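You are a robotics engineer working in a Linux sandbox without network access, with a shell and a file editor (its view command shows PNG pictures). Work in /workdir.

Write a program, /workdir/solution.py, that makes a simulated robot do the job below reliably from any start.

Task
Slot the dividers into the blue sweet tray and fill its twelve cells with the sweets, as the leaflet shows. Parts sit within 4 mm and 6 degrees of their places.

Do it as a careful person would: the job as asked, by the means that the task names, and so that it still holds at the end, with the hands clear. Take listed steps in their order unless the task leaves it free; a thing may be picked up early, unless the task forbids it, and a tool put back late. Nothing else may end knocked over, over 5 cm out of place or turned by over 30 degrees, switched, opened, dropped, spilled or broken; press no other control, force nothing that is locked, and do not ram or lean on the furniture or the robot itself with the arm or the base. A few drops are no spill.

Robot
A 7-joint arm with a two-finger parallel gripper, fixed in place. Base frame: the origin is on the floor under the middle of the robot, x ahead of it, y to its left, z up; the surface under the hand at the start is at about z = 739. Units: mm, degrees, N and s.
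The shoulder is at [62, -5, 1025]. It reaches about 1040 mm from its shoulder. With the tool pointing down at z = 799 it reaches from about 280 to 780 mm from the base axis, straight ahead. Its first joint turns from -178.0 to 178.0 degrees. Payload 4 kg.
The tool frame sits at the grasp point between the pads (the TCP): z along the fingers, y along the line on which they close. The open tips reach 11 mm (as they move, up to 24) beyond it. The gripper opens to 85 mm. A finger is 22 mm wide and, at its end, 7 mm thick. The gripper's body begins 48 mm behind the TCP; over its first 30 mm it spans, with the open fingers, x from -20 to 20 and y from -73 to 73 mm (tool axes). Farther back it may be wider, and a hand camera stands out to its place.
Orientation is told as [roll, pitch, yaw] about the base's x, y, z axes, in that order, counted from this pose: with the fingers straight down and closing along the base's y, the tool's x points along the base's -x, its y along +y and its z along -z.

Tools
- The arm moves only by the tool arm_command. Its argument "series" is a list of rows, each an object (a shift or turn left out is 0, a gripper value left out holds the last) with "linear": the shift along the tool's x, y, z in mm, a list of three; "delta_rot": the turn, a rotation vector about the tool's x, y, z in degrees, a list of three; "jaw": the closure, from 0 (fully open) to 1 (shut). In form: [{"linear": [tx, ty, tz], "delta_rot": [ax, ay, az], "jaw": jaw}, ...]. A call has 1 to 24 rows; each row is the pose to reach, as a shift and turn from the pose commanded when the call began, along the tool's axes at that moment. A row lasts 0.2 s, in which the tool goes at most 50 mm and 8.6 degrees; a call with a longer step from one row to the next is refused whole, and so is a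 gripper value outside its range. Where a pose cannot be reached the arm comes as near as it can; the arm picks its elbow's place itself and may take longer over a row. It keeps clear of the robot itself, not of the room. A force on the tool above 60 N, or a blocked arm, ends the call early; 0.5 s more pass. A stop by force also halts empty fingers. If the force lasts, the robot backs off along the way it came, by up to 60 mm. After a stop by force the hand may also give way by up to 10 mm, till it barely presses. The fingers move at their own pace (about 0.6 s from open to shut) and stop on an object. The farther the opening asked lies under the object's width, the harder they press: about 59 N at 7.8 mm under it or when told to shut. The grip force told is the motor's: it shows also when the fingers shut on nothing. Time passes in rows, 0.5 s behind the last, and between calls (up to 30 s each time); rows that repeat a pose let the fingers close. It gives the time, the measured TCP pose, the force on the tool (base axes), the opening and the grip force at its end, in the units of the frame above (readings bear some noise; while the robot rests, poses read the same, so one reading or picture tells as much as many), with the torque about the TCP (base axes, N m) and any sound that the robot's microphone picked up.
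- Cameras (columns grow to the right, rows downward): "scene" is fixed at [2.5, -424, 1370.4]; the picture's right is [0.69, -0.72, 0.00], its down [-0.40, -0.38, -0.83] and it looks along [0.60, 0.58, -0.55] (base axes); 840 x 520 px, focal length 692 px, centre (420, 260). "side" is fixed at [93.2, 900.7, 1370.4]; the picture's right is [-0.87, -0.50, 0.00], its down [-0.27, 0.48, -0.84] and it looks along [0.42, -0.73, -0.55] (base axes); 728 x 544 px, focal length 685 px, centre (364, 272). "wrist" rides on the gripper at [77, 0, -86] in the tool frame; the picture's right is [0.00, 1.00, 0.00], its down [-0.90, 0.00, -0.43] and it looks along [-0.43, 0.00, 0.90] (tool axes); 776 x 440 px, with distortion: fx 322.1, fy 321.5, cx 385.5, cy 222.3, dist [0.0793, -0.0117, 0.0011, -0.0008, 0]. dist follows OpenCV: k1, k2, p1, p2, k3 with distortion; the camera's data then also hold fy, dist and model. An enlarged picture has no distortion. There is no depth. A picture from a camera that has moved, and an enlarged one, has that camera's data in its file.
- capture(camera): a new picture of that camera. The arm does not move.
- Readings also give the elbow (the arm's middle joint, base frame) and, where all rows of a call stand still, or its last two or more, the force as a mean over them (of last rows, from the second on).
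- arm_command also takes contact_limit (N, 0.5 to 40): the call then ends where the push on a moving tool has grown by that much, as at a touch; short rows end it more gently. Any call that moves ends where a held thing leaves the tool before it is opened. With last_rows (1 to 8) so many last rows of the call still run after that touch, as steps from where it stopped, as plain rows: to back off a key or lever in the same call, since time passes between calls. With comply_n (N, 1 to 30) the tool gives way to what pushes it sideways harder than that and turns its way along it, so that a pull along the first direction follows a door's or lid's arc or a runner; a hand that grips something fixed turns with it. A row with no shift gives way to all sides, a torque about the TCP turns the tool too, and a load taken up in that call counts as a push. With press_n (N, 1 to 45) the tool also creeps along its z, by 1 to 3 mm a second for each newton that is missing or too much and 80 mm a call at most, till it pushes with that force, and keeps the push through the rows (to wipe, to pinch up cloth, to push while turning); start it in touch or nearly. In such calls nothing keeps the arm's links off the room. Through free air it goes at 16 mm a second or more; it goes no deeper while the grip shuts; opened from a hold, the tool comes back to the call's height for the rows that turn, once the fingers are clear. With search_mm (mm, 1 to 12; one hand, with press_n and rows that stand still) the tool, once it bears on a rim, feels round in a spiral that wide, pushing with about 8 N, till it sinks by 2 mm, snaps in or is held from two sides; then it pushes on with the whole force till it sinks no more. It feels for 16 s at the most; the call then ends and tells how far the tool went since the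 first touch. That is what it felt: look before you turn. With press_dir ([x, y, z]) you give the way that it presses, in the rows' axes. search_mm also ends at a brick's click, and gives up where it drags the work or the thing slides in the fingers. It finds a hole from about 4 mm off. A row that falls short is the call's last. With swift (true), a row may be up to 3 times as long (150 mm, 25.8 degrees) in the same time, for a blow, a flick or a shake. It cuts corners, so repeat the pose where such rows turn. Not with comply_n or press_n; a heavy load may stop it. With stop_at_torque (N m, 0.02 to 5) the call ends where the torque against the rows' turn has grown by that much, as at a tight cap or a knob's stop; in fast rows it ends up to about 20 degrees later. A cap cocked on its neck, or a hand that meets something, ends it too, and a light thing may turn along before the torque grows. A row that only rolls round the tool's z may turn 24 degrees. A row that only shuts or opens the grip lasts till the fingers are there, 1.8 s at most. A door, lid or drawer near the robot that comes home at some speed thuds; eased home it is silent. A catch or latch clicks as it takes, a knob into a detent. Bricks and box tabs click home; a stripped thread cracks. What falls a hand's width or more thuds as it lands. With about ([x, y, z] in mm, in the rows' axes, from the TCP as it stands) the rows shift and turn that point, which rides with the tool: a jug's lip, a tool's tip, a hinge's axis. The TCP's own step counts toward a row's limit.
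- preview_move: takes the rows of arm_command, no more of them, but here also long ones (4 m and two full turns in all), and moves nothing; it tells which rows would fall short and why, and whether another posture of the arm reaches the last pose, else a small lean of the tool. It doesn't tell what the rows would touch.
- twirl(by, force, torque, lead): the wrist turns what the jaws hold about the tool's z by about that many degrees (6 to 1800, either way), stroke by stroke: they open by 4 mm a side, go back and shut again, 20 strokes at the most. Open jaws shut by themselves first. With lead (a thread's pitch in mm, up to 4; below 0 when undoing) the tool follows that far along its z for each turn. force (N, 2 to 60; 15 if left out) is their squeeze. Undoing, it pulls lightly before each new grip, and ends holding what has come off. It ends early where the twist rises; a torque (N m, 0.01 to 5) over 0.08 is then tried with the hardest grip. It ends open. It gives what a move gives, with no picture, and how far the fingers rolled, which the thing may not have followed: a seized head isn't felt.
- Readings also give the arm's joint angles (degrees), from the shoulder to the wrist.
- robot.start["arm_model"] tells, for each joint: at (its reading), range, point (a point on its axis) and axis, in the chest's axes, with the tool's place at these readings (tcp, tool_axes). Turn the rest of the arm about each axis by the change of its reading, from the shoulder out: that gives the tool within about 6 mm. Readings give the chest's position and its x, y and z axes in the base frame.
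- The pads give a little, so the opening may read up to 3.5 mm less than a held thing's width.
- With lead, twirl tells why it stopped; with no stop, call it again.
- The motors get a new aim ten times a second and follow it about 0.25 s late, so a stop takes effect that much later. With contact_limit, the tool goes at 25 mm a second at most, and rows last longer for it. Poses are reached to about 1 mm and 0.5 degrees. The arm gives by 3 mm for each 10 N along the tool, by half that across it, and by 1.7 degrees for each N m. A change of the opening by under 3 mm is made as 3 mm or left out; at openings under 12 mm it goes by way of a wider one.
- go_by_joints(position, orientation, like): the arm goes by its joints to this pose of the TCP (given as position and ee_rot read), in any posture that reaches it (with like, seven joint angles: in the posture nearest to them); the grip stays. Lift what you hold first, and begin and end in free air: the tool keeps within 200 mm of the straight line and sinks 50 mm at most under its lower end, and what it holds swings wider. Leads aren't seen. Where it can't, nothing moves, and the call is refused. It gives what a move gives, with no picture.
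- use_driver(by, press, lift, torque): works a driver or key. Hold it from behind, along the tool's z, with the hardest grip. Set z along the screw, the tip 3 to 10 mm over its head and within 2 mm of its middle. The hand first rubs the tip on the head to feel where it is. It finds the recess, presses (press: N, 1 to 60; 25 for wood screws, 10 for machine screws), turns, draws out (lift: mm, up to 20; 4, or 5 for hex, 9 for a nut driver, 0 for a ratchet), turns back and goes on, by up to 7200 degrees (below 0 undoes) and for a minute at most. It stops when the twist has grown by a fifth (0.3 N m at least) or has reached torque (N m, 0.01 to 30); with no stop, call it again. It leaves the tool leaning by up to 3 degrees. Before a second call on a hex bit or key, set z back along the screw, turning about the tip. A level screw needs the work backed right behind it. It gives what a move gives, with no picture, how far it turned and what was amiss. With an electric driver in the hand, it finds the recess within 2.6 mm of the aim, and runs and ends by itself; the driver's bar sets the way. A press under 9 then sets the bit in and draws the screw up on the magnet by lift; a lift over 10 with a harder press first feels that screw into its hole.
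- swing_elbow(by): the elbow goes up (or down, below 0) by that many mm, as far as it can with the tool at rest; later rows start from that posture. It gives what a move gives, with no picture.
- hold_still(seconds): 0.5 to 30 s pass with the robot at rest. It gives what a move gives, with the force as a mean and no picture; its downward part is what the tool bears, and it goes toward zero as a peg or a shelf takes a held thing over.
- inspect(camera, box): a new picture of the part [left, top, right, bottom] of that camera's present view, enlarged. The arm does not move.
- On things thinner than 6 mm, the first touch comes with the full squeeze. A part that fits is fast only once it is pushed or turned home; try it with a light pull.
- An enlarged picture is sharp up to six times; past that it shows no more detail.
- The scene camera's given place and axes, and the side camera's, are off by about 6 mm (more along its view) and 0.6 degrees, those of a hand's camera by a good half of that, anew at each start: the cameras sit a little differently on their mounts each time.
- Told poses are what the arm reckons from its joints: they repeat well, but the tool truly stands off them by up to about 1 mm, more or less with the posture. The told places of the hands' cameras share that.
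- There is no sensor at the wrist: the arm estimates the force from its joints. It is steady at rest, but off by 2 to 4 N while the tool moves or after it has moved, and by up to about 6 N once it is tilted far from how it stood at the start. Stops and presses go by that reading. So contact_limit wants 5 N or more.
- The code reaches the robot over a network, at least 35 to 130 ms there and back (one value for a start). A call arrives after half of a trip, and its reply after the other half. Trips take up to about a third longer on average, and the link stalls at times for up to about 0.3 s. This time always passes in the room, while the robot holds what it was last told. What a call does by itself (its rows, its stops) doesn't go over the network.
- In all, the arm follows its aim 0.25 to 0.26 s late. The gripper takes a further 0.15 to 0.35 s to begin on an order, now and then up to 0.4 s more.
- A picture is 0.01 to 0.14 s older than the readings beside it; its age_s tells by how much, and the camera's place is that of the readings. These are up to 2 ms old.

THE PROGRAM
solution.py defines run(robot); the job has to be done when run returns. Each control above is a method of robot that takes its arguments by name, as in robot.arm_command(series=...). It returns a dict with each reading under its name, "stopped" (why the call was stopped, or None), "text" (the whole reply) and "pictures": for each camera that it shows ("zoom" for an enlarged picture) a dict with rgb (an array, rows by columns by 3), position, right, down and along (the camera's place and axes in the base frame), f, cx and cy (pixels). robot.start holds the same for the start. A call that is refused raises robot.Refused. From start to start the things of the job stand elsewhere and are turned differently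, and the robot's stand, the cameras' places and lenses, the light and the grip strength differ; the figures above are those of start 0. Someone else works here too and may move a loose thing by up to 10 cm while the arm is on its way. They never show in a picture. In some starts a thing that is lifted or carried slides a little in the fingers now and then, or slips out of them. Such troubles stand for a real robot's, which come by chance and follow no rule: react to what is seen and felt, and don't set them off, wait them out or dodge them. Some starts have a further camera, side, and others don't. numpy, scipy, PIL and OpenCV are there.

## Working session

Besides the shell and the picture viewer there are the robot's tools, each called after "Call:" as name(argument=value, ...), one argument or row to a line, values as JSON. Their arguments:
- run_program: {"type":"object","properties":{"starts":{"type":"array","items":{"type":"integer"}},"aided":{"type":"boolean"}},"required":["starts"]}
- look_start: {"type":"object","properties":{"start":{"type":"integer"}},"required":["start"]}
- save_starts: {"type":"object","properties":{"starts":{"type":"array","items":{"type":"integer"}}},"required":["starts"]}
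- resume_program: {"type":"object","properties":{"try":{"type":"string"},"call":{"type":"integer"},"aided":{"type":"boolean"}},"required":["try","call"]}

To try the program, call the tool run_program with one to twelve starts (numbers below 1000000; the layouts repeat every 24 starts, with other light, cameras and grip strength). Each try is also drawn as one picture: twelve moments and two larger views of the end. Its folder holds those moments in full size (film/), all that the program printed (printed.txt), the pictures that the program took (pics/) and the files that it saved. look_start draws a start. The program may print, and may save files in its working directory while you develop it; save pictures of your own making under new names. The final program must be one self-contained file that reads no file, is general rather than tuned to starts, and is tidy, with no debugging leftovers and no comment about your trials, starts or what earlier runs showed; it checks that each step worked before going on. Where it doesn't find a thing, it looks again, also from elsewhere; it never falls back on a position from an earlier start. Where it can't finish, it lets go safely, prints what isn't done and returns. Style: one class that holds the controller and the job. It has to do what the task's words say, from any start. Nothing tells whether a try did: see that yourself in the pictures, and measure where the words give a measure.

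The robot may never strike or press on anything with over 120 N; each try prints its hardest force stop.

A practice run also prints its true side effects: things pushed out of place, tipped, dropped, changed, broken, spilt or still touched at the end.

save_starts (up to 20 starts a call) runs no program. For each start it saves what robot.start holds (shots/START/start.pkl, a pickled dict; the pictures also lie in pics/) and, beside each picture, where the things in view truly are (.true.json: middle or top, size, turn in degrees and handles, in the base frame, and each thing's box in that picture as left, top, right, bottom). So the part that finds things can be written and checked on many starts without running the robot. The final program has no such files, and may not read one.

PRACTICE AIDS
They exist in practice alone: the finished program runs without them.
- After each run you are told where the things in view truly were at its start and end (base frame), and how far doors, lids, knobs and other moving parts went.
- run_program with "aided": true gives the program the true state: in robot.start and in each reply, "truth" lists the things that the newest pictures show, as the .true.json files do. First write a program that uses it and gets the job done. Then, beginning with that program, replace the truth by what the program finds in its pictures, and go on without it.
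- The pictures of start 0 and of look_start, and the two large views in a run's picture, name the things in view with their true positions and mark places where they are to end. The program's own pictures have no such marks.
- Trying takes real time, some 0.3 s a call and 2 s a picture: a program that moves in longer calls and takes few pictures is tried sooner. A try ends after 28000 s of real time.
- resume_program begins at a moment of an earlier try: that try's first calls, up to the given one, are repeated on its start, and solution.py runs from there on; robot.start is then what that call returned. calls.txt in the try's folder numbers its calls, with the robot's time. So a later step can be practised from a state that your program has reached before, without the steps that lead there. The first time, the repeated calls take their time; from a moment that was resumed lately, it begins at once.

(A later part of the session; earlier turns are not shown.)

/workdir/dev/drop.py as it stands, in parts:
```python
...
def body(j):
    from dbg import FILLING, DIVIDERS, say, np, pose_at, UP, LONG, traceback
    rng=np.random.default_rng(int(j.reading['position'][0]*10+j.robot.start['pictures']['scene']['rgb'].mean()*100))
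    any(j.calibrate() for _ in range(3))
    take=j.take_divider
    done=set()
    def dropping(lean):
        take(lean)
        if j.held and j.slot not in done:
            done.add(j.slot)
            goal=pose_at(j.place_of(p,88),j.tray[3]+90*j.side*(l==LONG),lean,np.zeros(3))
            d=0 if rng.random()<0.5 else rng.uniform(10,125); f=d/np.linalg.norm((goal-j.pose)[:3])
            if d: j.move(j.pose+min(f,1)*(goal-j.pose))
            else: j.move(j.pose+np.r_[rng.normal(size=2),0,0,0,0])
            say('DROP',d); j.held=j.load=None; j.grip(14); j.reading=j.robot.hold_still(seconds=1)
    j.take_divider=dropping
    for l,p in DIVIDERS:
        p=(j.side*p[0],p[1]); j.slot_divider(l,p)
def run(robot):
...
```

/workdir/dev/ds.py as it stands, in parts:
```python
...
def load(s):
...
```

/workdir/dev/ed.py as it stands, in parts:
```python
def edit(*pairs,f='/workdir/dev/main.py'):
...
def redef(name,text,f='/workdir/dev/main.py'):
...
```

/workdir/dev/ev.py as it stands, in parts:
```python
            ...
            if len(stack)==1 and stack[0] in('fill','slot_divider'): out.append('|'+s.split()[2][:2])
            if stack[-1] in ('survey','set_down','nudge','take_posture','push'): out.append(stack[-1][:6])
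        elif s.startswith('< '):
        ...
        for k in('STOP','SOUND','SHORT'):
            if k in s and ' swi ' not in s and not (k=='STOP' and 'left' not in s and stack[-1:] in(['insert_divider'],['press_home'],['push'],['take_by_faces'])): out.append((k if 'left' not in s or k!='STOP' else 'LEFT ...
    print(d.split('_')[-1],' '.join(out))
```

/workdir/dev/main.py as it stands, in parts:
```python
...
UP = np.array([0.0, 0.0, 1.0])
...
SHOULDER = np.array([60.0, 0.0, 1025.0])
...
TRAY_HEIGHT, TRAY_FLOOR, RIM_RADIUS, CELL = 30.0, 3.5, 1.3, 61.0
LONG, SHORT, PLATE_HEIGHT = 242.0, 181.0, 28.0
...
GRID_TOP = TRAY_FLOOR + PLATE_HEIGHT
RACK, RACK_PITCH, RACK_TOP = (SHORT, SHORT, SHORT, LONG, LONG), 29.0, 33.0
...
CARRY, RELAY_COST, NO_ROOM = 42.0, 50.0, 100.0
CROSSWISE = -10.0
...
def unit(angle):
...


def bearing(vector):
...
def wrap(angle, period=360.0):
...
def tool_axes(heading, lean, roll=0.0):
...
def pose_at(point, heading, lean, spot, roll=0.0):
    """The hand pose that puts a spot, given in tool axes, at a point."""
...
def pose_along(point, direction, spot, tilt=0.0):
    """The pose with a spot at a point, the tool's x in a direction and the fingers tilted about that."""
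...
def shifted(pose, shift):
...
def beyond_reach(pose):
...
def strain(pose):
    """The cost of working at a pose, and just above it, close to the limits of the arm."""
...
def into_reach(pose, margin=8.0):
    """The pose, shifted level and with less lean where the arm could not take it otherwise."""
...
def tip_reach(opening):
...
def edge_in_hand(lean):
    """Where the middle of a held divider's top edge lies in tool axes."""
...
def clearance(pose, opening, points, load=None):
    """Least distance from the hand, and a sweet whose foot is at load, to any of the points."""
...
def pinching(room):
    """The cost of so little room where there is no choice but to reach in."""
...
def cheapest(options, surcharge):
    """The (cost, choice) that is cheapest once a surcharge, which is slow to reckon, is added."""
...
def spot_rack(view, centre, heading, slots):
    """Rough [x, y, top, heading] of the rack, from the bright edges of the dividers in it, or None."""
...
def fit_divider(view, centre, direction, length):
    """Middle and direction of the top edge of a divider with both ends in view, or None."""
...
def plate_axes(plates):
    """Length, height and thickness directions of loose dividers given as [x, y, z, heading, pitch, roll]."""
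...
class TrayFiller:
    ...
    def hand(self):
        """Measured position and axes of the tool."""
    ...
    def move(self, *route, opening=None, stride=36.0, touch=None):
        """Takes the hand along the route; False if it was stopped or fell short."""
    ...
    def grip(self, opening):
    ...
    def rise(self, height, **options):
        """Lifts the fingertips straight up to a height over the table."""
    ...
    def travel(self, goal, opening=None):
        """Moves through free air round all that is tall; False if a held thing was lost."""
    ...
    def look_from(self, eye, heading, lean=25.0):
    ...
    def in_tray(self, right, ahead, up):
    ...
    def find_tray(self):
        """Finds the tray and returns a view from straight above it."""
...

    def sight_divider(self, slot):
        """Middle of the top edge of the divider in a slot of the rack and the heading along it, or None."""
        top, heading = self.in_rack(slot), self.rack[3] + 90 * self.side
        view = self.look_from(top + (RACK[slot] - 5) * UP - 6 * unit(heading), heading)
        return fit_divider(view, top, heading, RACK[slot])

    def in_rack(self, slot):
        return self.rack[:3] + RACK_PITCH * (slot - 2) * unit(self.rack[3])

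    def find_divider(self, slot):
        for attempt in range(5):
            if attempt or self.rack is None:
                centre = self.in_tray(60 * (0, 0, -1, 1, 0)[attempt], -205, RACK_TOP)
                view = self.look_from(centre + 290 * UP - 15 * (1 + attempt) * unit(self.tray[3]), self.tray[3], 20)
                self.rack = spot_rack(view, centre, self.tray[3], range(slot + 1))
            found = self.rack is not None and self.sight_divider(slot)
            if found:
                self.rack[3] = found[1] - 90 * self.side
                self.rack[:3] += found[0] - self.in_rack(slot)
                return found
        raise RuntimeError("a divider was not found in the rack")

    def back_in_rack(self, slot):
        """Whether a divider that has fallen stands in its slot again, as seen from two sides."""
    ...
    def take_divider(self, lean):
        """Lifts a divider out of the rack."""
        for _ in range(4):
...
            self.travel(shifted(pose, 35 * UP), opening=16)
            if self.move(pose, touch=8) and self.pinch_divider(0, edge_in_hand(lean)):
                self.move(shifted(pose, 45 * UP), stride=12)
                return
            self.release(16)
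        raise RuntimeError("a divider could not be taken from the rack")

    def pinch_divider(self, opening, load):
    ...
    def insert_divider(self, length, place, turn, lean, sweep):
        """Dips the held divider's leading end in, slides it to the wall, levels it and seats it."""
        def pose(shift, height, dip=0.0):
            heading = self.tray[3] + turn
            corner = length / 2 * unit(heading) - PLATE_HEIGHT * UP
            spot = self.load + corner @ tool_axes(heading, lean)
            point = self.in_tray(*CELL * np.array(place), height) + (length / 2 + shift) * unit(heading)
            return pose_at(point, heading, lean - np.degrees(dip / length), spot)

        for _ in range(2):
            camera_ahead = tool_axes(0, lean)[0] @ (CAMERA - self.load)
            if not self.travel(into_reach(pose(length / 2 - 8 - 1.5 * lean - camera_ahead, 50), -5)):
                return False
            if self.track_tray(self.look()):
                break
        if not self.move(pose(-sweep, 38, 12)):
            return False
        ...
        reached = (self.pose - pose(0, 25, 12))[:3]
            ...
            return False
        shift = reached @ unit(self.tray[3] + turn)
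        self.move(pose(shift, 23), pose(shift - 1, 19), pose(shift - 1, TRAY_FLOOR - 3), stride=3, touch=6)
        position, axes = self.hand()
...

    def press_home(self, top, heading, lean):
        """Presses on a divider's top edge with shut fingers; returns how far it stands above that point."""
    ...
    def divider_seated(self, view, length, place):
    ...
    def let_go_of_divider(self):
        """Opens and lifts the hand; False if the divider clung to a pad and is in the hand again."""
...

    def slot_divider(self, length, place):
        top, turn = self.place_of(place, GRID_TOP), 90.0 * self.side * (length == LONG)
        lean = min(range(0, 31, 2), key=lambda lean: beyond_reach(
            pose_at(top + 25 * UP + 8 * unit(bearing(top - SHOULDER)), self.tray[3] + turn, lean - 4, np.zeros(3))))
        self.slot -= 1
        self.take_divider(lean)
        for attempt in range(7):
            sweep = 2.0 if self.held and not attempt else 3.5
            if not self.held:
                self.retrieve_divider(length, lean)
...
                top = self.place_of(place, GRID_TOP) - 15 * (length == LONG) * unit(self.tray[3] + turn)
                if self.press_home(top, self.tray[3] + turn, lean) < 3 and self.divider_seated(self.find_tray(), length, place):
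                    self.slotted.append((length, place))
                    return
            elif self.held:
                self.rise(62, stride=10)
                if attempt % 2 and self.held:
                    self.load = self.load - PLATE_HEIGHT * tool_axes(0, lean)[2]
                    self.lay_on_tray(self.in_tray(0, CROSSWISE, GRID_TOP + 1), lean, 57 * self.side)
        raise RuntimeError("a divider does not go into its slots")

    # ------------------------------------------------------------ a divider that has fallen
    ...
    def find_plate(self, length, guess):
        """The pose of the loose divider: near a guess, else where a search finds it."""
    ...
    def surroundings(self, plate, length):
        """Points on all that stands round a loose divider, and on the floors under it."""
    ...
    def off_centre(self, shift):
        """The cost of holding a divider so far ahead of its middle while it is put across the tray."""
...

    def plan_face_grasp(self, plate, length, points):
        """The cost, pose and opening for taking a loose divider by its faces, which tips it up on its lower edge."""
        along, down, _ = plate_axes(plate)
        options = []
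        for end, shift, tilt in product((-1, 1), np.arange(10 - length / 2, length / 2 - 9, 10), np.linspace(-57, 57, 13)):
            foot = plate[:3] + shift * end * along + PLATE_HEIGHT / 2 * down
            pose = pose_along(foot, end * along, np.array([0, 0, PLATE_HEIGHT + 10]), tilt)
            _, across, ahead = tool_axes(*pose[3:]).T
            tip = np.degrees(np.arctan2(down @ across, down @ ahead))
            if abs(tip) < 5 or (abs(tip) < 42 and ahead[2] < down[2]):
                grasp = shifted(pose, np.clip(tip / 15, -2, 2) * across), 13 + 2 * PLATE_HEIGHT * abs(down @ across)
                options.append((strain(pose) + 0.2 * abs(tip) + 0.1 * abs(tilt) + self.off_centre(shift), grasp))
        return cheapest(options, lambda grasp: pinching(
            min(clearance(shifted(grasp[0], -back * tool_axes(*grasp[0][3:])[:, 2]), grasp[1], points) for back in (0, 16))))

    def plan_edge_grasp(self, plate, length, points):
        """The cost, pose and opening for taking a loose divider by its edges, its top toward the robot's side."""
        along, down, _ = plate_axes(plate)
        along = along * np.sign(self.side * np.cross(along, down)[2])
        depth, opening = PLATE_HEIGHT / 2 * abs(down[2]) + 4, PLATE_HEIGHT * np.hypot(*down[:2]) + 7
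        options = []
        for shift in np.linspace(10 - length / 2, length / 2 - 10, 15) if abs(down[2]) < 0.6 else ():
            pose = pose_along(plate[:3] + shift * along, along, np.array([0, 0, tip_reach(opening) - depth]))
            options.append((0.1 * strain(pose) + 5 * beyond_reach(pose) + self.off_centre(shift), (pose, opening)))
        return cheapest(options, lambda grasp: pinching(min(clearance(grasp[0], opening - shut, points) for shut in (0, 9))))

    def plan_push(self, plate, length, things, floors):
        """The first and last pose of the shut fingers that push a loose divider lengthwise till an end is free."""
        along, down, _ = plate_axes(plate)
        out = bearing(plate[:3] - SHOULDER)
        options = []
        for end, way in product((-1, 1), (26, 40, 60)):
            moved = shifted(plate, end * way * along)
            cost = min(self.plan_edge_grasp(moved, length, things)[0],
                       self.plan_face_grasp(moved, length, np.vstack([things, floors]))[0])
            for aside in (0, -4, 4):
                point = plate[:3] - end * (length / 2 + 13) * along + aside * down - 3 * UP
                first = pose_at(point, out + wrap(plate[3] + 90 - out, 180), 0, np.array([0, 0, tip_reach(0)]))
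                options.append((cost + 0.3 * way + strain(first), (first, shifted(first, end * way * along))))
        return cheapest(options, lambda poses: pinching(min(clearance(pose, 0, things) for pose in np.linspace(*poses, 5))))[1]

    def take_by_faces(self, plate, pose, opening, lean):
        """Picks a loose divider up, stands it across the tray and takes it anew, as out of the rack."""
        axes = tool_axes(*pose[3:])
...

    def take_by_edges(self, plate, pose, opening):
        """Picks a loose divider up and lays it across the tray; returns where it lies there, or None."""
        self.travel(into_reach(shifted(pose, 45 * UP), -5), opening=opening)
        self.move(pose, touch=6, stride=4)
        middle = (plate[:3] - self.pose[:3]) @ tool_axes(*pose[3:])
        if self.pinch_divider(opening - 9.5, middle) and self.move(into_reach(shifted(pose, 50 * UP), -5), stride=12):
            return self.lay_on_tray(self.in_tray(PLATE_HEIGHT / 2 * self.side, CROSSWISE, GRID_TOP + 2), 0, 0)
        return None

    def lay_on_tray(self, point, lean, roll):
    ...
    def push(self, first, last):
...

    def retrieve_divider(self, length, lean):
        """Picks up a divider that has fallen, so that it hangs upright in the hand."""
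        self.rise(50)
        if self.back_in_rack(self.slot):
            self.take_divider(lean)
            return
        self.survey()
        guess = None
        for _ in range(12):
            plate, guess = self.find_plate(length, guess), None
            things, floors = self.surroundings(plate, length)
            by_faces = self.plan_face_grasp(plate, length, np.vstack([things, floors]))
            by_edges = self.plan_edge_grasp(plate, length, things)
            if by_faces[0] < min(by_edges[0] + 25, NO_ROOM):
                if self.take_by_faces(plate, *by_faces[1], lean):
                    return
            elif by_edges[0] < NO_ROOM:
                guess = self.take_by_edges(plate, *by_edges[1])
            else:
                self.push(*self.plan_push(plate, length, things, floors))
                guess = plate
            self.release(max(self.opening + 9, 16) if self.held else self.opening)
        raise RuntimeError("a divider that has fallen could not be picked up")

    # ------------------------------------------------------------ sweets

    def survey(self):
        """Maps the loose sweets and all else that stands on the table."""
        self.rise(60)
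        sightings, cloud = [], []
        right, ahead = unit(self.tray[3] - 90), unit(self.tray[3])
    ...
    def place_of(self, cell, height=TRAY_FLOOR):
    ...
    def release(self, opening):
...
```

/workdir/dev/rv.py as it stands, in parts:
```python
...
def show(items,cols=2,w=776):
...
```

```bash
cd /workdir && F='s/ j \[.*\]//'; dev/L 031 23 113 122 | sed "$F"; echo; for s in 4 20 7; do grep -A7 "< find_plate" runs/031_start$s/log.txt | grep "find_plate\|> push\|> take_by" | sed 's/  */ /g; s/\[ /[/g; s/ \]/]/g; s/< find_plate//; s/take_by_\(.\)[a-z]* \[[^]]*\]/\1/' | head -$((s==4?16:s==20?12:24)) | tail -$((s==4?6:s==20?12:22)); echo; done
```

```text
 #76 arm 17 [723.4 58.4 819.6] F [1.2 0.1 0.9] op 2.5 69.9 
 #77 cap
 HELD long divider [-0.5 -0.2 21.6] tilt 1 yaw 0.169
 < track_tray True [685.6 30. 734.9 -13.1] err [-0.4 -0. -1.1 -0.1]
 #78 arm 3 [714.8 21.4 813.4] F [0.9 0.7 -0.5] op 2.5 69.9 
 #79 arm 9 [716. 25.8 800.5] F [-0.7 -2.2 0.3] op 2.5 69.7 
 #80 arm 13 [715.9 24.7 785.2] F [0. -0.8 1.2] op 2.5 69.8 STOP stopped in row 9: the force on the tool chang
 < insert_divider False
 #81 arm 5 [715.5 25.5 821.6] F [0.9 0. 0.4] op 2.5 69.9 

  [641.3 297.9 767.6 27.6 -0.5 179.2] tray [-15. -8.5 34.] err [1.3 -0.1 0.6] -0.422 tilt 90
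 > f [632.5 312.2 790.1 26.8 0.9 -57.] 44.2 0
  [464.9 197.7 750.9 -56.2 0.2 3.3] tray [-9.4 -210.6 17.3] err [1.9 0.7 1.9] 0.802 tilt 90
 > push [525.8 113.9 772.1 33.8 0. 0.] [511.3 135.5 772.2 33.8 0. 0.]
  [452. 213. 750.5 -56.4 -0.7 -7.6] tray [-29. -215. 16.9] err [0. 0. 1.5] -0.368 tilt 90
 > push [398. 301.4 769.9 33.6 0. 0.] [412.4 279.7 770.2 33.6 0. 0.]

  [578.4 164.5 754.3 76.1 0. 189.9] tray [24.3 -158.5 16.8] err [1.4 0.5 0.3] 0.0922 tilt 90
 > push [550. 33.5 774.9 -13.9 0. 0.] [556.3 58.7 774.9 -13.9 0. 0.]
  [583. 182.6 754.4 76.4 -0.2 190.9] tray [5.3 -157.9 16.9] err [1. -0.4 0.4] 0.404 tilt 90
 > push [555.4 51.5 774.3 -13.6 0. 0.] [561.5 76.7 774.5 -13.6 0. 0.]
  [587.6 201.3 754.3 76.4 -0.1 188.2] tray [-13.9 -157.2 16.8] err [0.6 0.3 0.3] 0.449 tilt 90
 > push [556.2 71. 775.4 -13.6 0. 0.] [562.3 96.3 775.4 -13.6 0. 0.]
  [592.9 220.1 754.3 76.2 -0. 182.8] tray [-33.6 -156. 16.8] err [0.9 0.1 0.3] 0.215 tilt 90
 > push [564.9 89. 775.3 -13.8 0. 0.] [571.1 114.3 775.3 -13.8 0. 0.]
  [595.1 240.1 754.3 76.8 0.2 180.8] tray [-53.5 -157.9 16.8] err [0.1 0.1 0.3] -0.155 tilt 90
 > push [568.5 108.7 775.9 -13.2 0. 0.] [582.2 167.2 775.7 -13.2 0. 0.]
  [590. 296.3 751.8 84.6 5.6 180.3] tray [-107.3 -174.6 14.3] err [0. 0.3 -0.2] 0.634 tilt 91
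 > e [590.2 298.1 770.7 -95.4 5.6 0.] 35.0

  [483.2 281.2 754.5 -67.9 -0.1 -18.5] tray [12.4 -208.7 16.7] err [-0.8 1.2 0.5] 0.0968 tilt 90
 > push [522.1 185.3 775.9 22.1 0. 0.] [512.3 209.4 775.9 22.1 0. 0.]
  [475.3 299.5 754. -67.5 -0.3 -13.8] tray [-7.5 -213.2 16.2] err [-0.7 0.5 0.] 0.514 tilt 90
 > push [518.5 205.3 774.9 22.5 0. 0.] [503.2 242.3 774.7 22.5 0. 0.]
  [459.6 328.6 756.2 -66.8 -1. -13.4] tray [-39. -223.4 18.4] err [-1.4 0.6 2.2] 0.174 tilt 90
 > e [436.8 381.7 771.1 -66.8 1. 0.] 34.2
  [678.7 316.9 772.3 11.1 -0. 2.7] tray [12.3 -10.1 34.4] err [-1.3 0.9 0.3] 0.0756 tilt 90
 > f [691.2 302.2 795.3 11.1 0.1 57.] 45.7 8
  [684. 269. 772.5 4.7 -0.7 358.3] tray [53.6 -12.9 34.6] err [-2. 1. 0.5] -0.28 tilt 90
 > f [644.3 253. 798.6 5.5 1.1 47.5] 49.6 8
  [684.2 277.6 772.4 -6.3 0.1 -1.5] tray [45.2 -11.1 34.6] err [-0.8 0.6 0.4] 0.694 tilt 90
 > f [702.3 262.8 799.2 -6.4 -0.1 47.5] 49.7 8
  [684.4 289.5 772.9 4.2 0.2 5.1] tray [33.6 -8.8 35.1] err [-0.6 0.5 0.9] 0.197 tilt 90
 > e [684.4 289.5 790.8 4.2 -0.2 0.] 34.9
  [684.5 289.6 772.6 4. 0. 362.8] tray [33.4 -8.8 34.7] err [-0.5 0.6 0.6] -0.0116 tilt 90
 > e [684.5 289.6 790.9 4. -0. 0.] 35.0
  [683. 290. 772.1 3.6 -1.8 -0.5] tray [32.8 -10.2 34.2] err [-2. -0. 0.1] 0.559 tilt 90
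 > e [682.4 289.9 791. 3.6 1.8 0.] 35.0
  [683.9 289.7 772.9 3.7 -0.5 2.] tray [33.2 -9.3 35.] err [-1.1 -0.3 0.9] 0.659 tilt 90
 > e [683.7 289.6 791.5 3.7 0.5 0.] 35.0
  [682.9 289.2 777. 2.6 -5.4 -3.] tray [33.8 -10.4 39.2] err [-2.1 -0.8 5.] -0.354 tilt 90
 > f [690.5 276.8 804.2 8.5 8. 47.2] 48.6 8
```

```bash
cd /workdir && F='s/ j \[.*\]//; s/STOP stopped in/ST/; s/: the force.*//'; dev/L 031 23 123 133 | sed "$F"; dev/L 031 23 214 231 | sed "$F" | grep -v cap; echo; dev/L 031 7 323 376 | sed "$F" | grep -v "cap\|holding\|pinch\|op 8"; python -c "
import pickle; d=pickle.load(open('shots/0/start.pkl','rb'))['arm_model']; print([j['range'] for j in d['joints']] if 'joints' in d else d.keys())"
```

```text
 > insert_divider 242.0 (0 0.5) 90.0 0 3.5
 #82 arm 3 [723.6 58.5 819.9] F [1.4 0.3 0.1] op 2.5 70.6 
 #83 cap
 HELD long divider [0.6 0.2 20.9] tilt 0 yaw 0.135
 < track_tray True [685.8 31.3 734.9 -13.] err [-0.2 0.3 -1.1 0.]
 #84 arm 3 [715.1 23.1 814.2] F [0.6 0.5 -0.7] op 2.5 69.9 
 #85 arm 9 [716.1 27.2 800.7] F [-0.7 -3.1 1.9] op 2.5 69.8 
 #86 arm 13 [716.5 26. 788.9] F [-1. -1. 1.] op 2.5 69.5 ST row 8
 < insert_divider False
 #87 arm 5 [716.5 27.7 820.6] F [1.3 0. -1.1] op 2.5 69.8 
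 HELD long divider [0.7 0.2 22.] tilt 1 yaw -0.133
 < track_tray True [686.4 33. 734.9 -12.9] err [0.4 -0. -1.1 0.1]
 #145 arm 3 [716.2 24.3 814.7] F [0.5 0.1 1.1] op 2.5 69.8 
 #146 arm 9 [716.9 28.6 800.6] F [0.1 -1.8 0.8] op 2.5 70.3 
 #147 arm 13 [716.5 28.2 790.1] F [-1.4 -3.1 -2.] op 2.5 70.1 ST row 7
 < insert_divider False
 #148 arm 5 [717.3 28.7 821.2] F [-0.3 0.4 -2.] op 2.5 69.6 
 > insert_divider 242.0 (0 0.5) 90.0 0 3.5
 #149 arm 3 [724. 62.3 819.4] F [-0.1 -1.6 -0.1] op 2.5 69.5 
 HELD long divider [0.6 -0.2 21.4] tilt 0 yaw -0.147
 < track_tray True [686.7 35.2 734.9 -12.6] err [-0.3 0.2 -1.1 0.4]
 #151 arm 2 [716.4 27.4 814.] F [0. -0.8 -0.4] op 2.5 70.1 
 #152 arm 9 [717.4 31. 800.7] F [-0.3 -2.5 0.5] op 2.5 70.5 
 #153 arm 13 [716.8 30.6 782.7] F [0.2 -0.1 -1.] op 2.5 70.2 ST row 9
 < insert_divider False

 #195 arm 20 [437. 381.9 815.8] F [-0.3 0.4 0.9] op 34.8 0 
 #196 arm 13 [436.8 381.6 770.9] F [-0.5 -0.1 0.8] op 34.8 0 
 #197 arm 1 [436.8 381.7 771.1] F [-0.9 -0.3 0.7] op 30.4 38.4 
 #198 arm 6 [437. 381.8 821.3] F [-0.6 0.4 -0.8] op 30.4 37.9 
 > lay_on_tray [679. 314.9 771.4] 0 0
 #199 arm 14 [622.9 304.2 807.3] F [-0.2 -0.4 -0.6] op 30.4 39.1 
 #200 arm 7 [623.7 304.6 798.5] F [0.8 -0.4 2.6] op 30.4 38.4 ST row 6
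 #201 arm 1 [622.8 304.5 797.6] F [-0.1 0.3 0.7] op 42.4 0 
 #202 arm 3 [622.9 304.4 809.8] F [0.8 -0.4 -0.2] op 42.4 0.1 
 < lay_on_tray [679. 314.9 770.4 10.4 0. 0.]
 < take_by_edges [679. 314.9 770.4 10.4 0. 0.]
 #203 arm 1 [622.8 304.4 809.6] F [0.7 -0.5 -0.2] op 42.4 0.2 
 > find_plate 181.0 [679. 314.9 770.4 10.4 0. 0.]
 > find_tray
 < find_tray view [686.4 330.8 737.9 10.4] err [-1.6 0.8 -0.1 0.4]
 < fit_plate (2.06 [678.7 316.9 772.3 11.1 -0. 2.7])
 < find_plate [678.7 316.9 772.3 11.1 -0. 2.7] tray [12.3 -10.1 34.4] err [-1.3 0.9 0.3] 0.0756 tilt 90
 > take_by_faces [678.7 316.9 772.3 11.1 -0. 2.7] [691.2 302.2 795.3 11.1 0.1 57.] 45.7 8
 #212 arm 23 [693.6 288.8 878.4] F [1.8 -0.4 0.3] op 46.0 0 
 #213 arm 22 [690.9 302.1 795.5] F [2.1 -0.5 -0.2] op 46.0 0 
 #214 arm 1 [690.8 302.4 795.8] F [1.8 0.1 0.7] op 3.2 73.2 
 #215 arm 6 [691.2 302.2 845.1] F [0.8 -0.4 -1.] op 3.2 73.6 
 #216 arm 11 [691.7 301.2 827.8] F [-0.7 1.1 -0.5] op 3.2 74.0 
 #217 arm 7 [691.6 301.1 822.5] F [-0.7 0.6 1.1] op 3.2 73.0 ST row 4
 #218 arm 1 [691.6 301.3 822.] F [-0.6 0. 0.] op 12.7 0 
 #219 arm 4 [679.6 299.6 803.8] F [-0.6 0.2 -0.8] op 12.7 0 
 #220 arm 1 [679.8 300.5 805.4] F [-0.8 1.4 1.9] op 2.5 73.0 
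 #221 arm 3 [679.6 299.5 824.2] F [0.5 -0.4 0.] op 2.5 73.2 
 < take_by_faces True
 < retrieve_divider None
 > insert_divider 181.0 (-1 0) 0 8 3.5
 #222 arm 5 [681. 392. 822.3] F [-0.7 -0.8 0.9] op 2.5 73.3 
 HELD short divider [30.3 1. 25.5] tilt 0 yaw -0.39
 < track_tray True [686.5 330.7 737.9 10.3] err [-1.5 0.7 -0.1 0.3]
 #224 arm 2 [672.6 390.2 817.] F [-0.8 0.2 1.] op 2.5 73.6 
 #225 arm 9 [674.4 391.4 807.9] F [-1.4 -0.4 1.3] op 2.5 73.4 ST row 7
 < insert_divider False
 #226 arm 3 [674.2 391.2 824.9] F [-0.9 0.2 -0.5] op 2.5 73.2 
dict_keys(['at', 'range', 'point', 'axis', 'slides', 'tcp', 'tool_axes'])
```

```bash
cd /workdir/dev && grep -n capture ../runs/031_start7/log.txt | awk -F'[:#]' '{split($3,a," "); print $1":"a[1]}' | awk -F: '($1>335&&$1<372)||($1>495&&$1<508)||$1>755' | tr '\n' ' '
```

```text
340:205 343:207 345:209 347:211 369:223 497:309 501:311 503:313 505:315 758:471 761:473 764:475 767:477 
```

```bash
cd /workdir/dev && python -c "
import pickle; d=pickle.load(open('../shots/0/start.pkl','rb'))['arm_model']; print(d['range'])
from rv import *
show([('031_start7',190),('031_start7',207),('031_start7',311),('031_start7',471),('031_start7',473),('031_start23',144)],3,560)"; cd ..; dev/L 031 7 755 795 | grep "spot_rack\|fit_div"; dev/L 031 7 508 512 |  sed 's/ j \[.*\]//'; dev/L 031 7 448 452 |  sed 's/ j \[.*\]//'
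```

```text
[[-175.0, 175.0], [-126.0, 126.0], [-175.0, 175.0], [2.0, 145.0], [-175.0, 175.0], [-117.0, 117.0], [-175.0, 175.0]]
 < fit_divider None
 < spot_rack None
 < spot_rack None
 < spot_rack None
 < spot_rack None
 > take_by_edges [684.4 289.5 772.9 4.2 0.2 5.1] [684.4 289.5 790.8 4.2 -0.2 0.] 34.9
 #316 arm 21 [684.6 289.5 836.2] F [0.3 -0.7 0.] op 34.4 0.1 
 #317 arm 13 [685.4 289.1 812.4] F [-0.2 0.4 1.1] op 34.4 0 STOP stopped in row 9: the force on the tool chang
 #318 arm 1 [684.4 289. 811.3] F [-0.1 0.2 -0.4] op 25.6 0 
 < holding False load None
 #277 arm 22 [645.5 240.7 884.9] F [1.5 0.2 -0.4] op 49.2 0.2 
 #278 arm 22 [643.7 253. 797.8] F [1.6 0.6 -0.2] op 49.2 0 
 #279 arm 1 [643.8 252.9 798.1] F [1.7 0.5 -0.3] op 0 62.1 
 < holding False load None
 < pinch_divider False
```

View /workdir/dev/a.png

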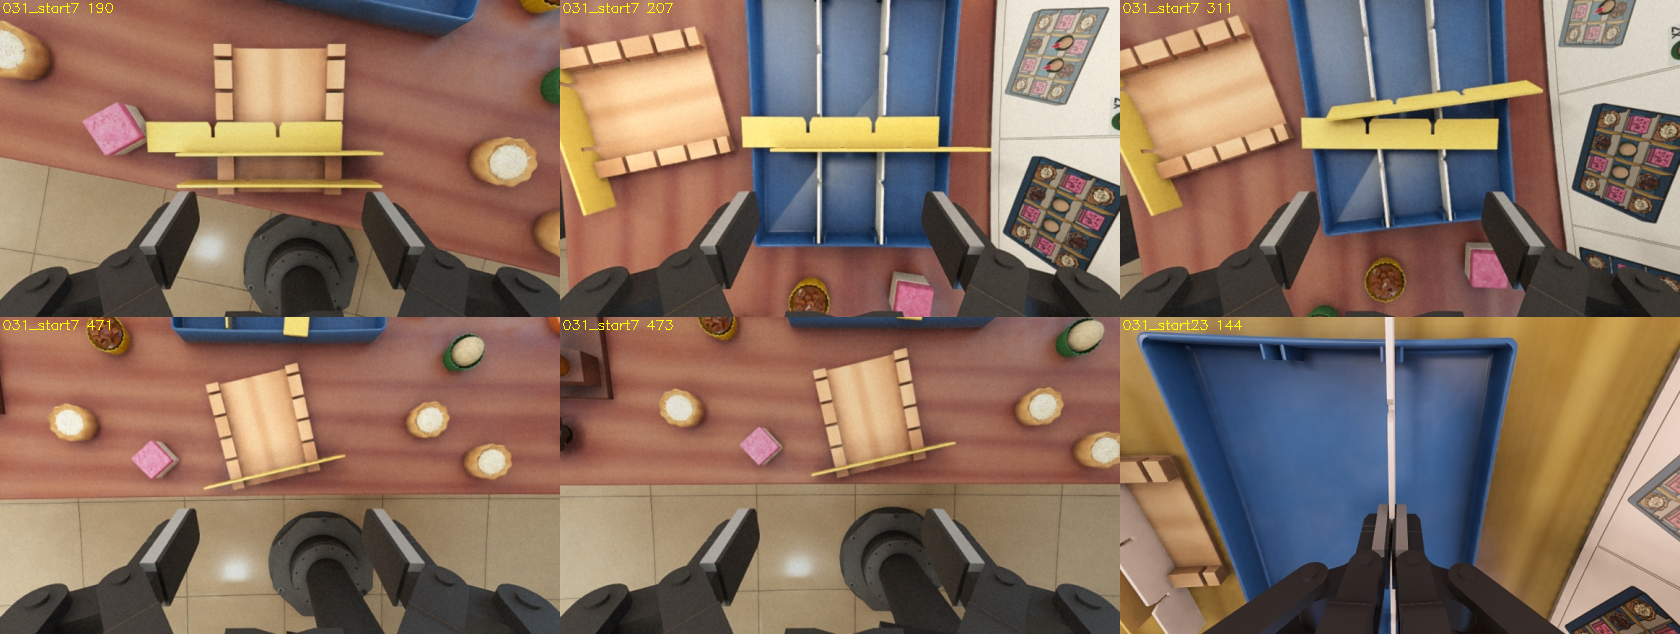

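```bash
cd /workdir/dev && grep -h -B1 "holding True" ../runs/031_*/log.txt | grep -o "op [23][0-9]\.[0-9] [0-9.]*" | tr '\n' ';'; cat > e4.py <<'EOF'
from ed import *
redef('sight_divider','''
    def sight_divider(self, slot):
        """Middle of the top edge of the divider in a slot of the rack and the heading along it, or None."""
        top, heading = self.in_rack(slot), self.rack[3] + 90 * self.side
        view = self.look_from(top + (RACK[slot] - 5) * UP - 6 * unit(heading), heading)
        return fit_divider(view, top, heading, RACK[slot])

    def track_rack(self, slot):
        """Follows the rack by the divider in a slot; False if that is not seen."""
        found = self.sight_divider(slot)
        if found:
            self.rack[3] = found[1] - 90 * self.side
            self.rack[:3] += found[0] - self.in_rack(slot)
        return found is not None
''')
redef('find_divider','''
    def find_rack(self):
        for attempt, right in enumerate((0, 0, -60, 60, 0)):
            if attempt or self.rack is None:
                centre = self.in_tray(right, -205, RACK_TOP)
                view = self.look_from(centre + 290 * UP - 15 * (1 + attempt) * unit(self.tray[3]), self.tray[3], 20)
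                self.rack = spot_rack(view, centre, self.tray[3], range(self.slot + 1))
            if self.rack is not None and self.track_rack(self.slot):
                return
        raise RuntimeError("a divider was not found in the rack")
''')
edit('''            pose = pose_at(*self.find_divider(self.slot), lean, edge_in_hand(lean))
''','''            self.find_rack()
            pose = pose_at(self.in_rack(self.slot), self.rack[3] + 90 * self.side, lean, edge_in_hand(lean))
''','pose(shift - 1, TRAY_FLOOR - 3), stride=3, touch=6)','pose(shift - 1, TRAY_FLOOR - 2), stride=3, touch=14)')
redef('slot_divider','''
    def slot_divider(self, length, place):
        top, turn = self.place_of(place, GRID_TOP), 90.0 * self.side * (length == LONG)
        lean = min(range(0, 31, 2), key=lambda lean: beyond_reach(
            pose_at(top + 25 * UP + 8 * unit(bearing(top - SHOULDER)), self.tray[3] + turn, lean - 4, np.zeros(3))))
        self.slot -= 1
        self.take_divider(lean)
        for _ in range(5):
            if not self.held:
                self.retrieve_divider(length, lean)
            for sweep in (2.0, 5.0):
                if self.held and self.insert_divider(length, place, turn, lean, sweep) and self.let_go_of_divider():
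                    top = self.place_of(place, GRID_TOP) - 15 * (length == LONG) * unit(self.tray[3] + turn)
                    if self.press_home(top, self.tray[3] + turn, lean) < 3 and self.divider_seated(self.find_tray(), length, place):
                        self.slotted.append((length, place))
                        return
                self.rise(62, stride=10)
            if self.held:
                self.load = self.load - PLATE_HEIGHT * tool_axes(0, lean)[2]
                self.lay_on_tray(0, lean, 25)
        raise RuntimeError("a divider does not go into its slots")
''')
redef('plan_face_grasp','''
    def plan_face_grasp(self, plate, length, points):
        """The cost, pose and opening for taking a loose divider by its faces, which tips it up on its far edge."""
        along, down, _ = plate_axes(plate)
        options = []
        for end, tilt in product((-1, 1), np.linspace(-57, 57, 13)):
            _, across, ahead = tool_axes(*pose_along(plate[:3], end * along, np.zeros(3), tilt)[3:]).T
            away = down * np.sign(down @ ahead)
            tip = np.degrees(np.arcsin(away @ across))
            if abs(tip) < 5 or (abs(tip) < 39 and ahead[2] < away[2]):
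                spot = np.array([0, -np.clip(tip / 15, -2, 2), 12 + PLATE_HEIGHT * (away @ ahead)])
                for shift in np.arange(10 - length / 2, length / 2 - 9, 10):
                    pose = pose_along(plate[:3] + shift * end * along + PLATE_HEIGHT / 2 * away, end * along, spot, tilt)
                    cost = strain(pose) + 0.2 * abs(tip) + 0.1 * abs(tilt) + self.off_centre(shift) + 12 * (down @ ahead < 0)
                    options.append((cost, (pose, 13 + 2 * PLATE_HEIGHT * abs(away @ across))))
        return cheapest(options, lambda grasp: pinching(
            min(clearance(shifted(grasp[0], -back * tool_axes(*grasp[0][3:])[:, 2]), grasp[1], points) for back in (0, 16))))
''')
redef('plan_edge_grasp','''
    def plan_edge_grasp(self, plate, length, points):
        """The cost, pose and opening for taking a loose divider that lies about flat by its edges."""
        along, down, _ = plate_axes(plate)
        depth, opening = PLATE_HEIGHT / 2 * abs(down[2]) + 4, PLATE_HEIGHT * np.hypot(*down[:2]) + 7
        options = []
        for end, shift in product((-1, 1), np.linspace(10 - length / 2, length / 2 - 10, 15)) if abs(down[2]) < 0.6 else ():
            pose = pose_along(plate[:3] + shift * end * along, end * along, np.array([0, 0, tip_reach(opening) - depth]))
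            reversed_ = end * self.side * np.cross(along, down)[2] < 0
            options.append((0.2 * strain(pose) + 5 * beyond_reach(pose) + self.off_centre(shift) + 25 * reversed_, (pose, opening)))
        return cheapest(options, lambda grasp: pinching(min(clearance(grasp[0], opening - shut, points) for shut in (0, 9))))
''')
redef('plan_push','''
    def plan_push(self, plate, length, things, floors):
        """The first and last pose of the shut fingers that push a loose divider lengthwise till an end is free."""
        along, down, _ = plate_axes(plate)
        out, nearest = bearing(plate[:3] - SHOULDER), cKDTree(things)
        options = []
        for ahead, way in product((along, -along), (26, 40, 55)):
            moved = shifted(plate, way * ahead)
            room = nearest.query(np.linspace(plate, moved, 9)[:, :3] + length / 2 * ahead)[0].min()
            cost = 0.3 * way + 40 * (room < 7) + min(self.plan_edge_grasp(moved, length, things)[0],
                                                     self.plan_face_grasp(moved, length, np.vstack([things, floors]))[0])
            for aside in (0, -4, 4):
                point = plate[:3] - (length / 2 + 13) * ahead + aside * down - 3 * UP
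                first = pose_at(point, out + wrap(plate[3] + 90 - out, 180), 0, np.array([0, 0, tip_reach(0)]))
                options.append((cost + strain(first), (first, shifted(first, (way + 6) * ahead))))
        return cheapest(options, lambda poses: pinching(min(clearance(pose, 0, things) for pose in np.linspace(*poses, 5))))[1]
''')
redef('take_by_faces','''
    def take_by_faces(self, plate, pose, opening):
        """Lifts a loose divider by its faces; False if it is not in the hand afterward."""
        axes = tool_axes(*pose[3:])
        before = shifted(pose, -16 * axes[:, 2])
        self.travel(into_reach(shifted(before, 75 * UP)), opening=opening)
        self.move(shifted(before, 35 * UP), before, pose, touch=9, stride=5)
        foot = np.array([(plate[:3] - self.pose[:3]) @ axes[:, 0], 0, PLATE_HEIGHT + 10])
        return (np.linalg.norm((self.pose - pose)[:3]) < 6 and self.pinch_divider(0, foot) and self.reading["opening"] < 4
                and self.move(into_reach(shifted(self.pose, 50 * UP), -5), stride=12))

    def regrip(self, lean):
        """Stands the held divider across the tray and takes it anew, as out of the rack; False if it was lost."""
        stand = self.in_tray(CELL / 2 * self.side, CROSSWISE, GRID_TOP)
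        pose = pose_at(stand, self.tray[3], 0, self.load)
        if not self.travel(shifted(pose, 20 * UP)):
            return False
        self.move(pose, touch=6, stride=4)
        self.held = self.load = None
        self.grip(13)
        pose = pose_at(stand + PLATE_HEIGHT * UP, self.tray[3], lean, edge_in_hand(lean))
        return self.move(pose, stride=8) and self.pinch_divider(0, edge_in_hand(lean)) and self.rise(62, stride=12)
''')
redef('take_by_edges','''
    def take_by_edges(self, plate, pose, opening):
        """Lifts a loose divider by its edges; False if it is not in the hand afterward, or not alone."""
        self.travel(into_reach(shifted(pose, 45 * UP), -5), opening=opening)
        self.move(pose, touch=6, stride=4)
        middle = (plate[:3] - self.pose[:3]) @ tool_axes(*pose[3:])
        return (self.pinch_divider(opening - 9.5, middle) and self.reading["opening"] < PLATE_HEIGHT + 1.4
                and self.move(into_reach(shifted(pose, 50 * UP), -5), stride=12))
''')
redef('lay_on_tray','''
    def lay_on_tray(self, aside, lean, roll):
        """Lays the held divider flat across the tray, where a finger gets under it; returns its pose or None."""
        pose = pose_at(self.in_tray(aside * self.side, CROSSWISE, GRID_TOP + 2), self.tray[3], lean, self.load, roll * self.side)
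        if not self.travel(into_reach(shifted(pose, 25 * UP), -5)):
            return None
        self.move(pose, touch=7, stride=4)
        self.release(50)
        return np.r_[self.in_tray(PLATE_HEIGHT / 2 * self.side, CROSSWISE, GRID_TOP + 1), self.tray[3], 0, 0]
''')
redef('retrieve_divider','''
    def retrieve_divider(self, length, lean):
        """Picks up a divider that has fallen, so that it hangs upright in the hand."""
        self.rise(50)
        if self.back_in_rack(self.slot):
            self.take_divider(lean)
            return
        self.survey()
        guess = None
        for _ in range(12):
            if self.slot:
                self.track_rack(0)
            plate, guess = self.find_plate(length, guess), None
            things, floors = self.surroundings(plate, length)
            face_cost, faces = self.plan_face_grasp(plate, length, np.vstack([things, floors]))
            edge_cost, edges = self.plan_edge_grasp(plate, length, things)
            if min(face_cost, edge_cost) > NO_ROOM:
                self.push(*self.plan_push(plate, length, things, floors))
                guess = plate
            elif face_cost > min(edge_cost + 25, NO_ROOM):
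                if self.take_by_edges(plate, *edges):
                    guess = self.lay_on_tray(PLATE_HEIGHT / 2, 0, 0)
            elif self.take_by_faces(plate, *faces):
                if plate_axes(plate)[1] @ self.hand()[1][:, 2] < 0:
                    guess = self.lay_on_tray(PLATE_HEIGHT, 0, -25)
                elif self.regrip(lean):
                    return
            self.release(max(self.opening + 9, 16) if self.held else self.opening)
        raise RuntimeError("a divider that has fallen could not be picked up")
''')
s=open('ev.py').read().replace("['take_by_faces']))","['regrip']))").replace("'nudge',","'nudge','lay_on_tray',"); open('ev.py','w').write(s)
EOF
python e4.py; sed -i 's/\*100))/*100)+1)/' drop.py; cp drop.py ../solution.py
```

```text
op 28.0 4;op 28.0 3.5;op 27.9 13.0;op 22.9 17.1;op 27.9 12.6;op 27.9 18.4;op 30.4 38.4;
```

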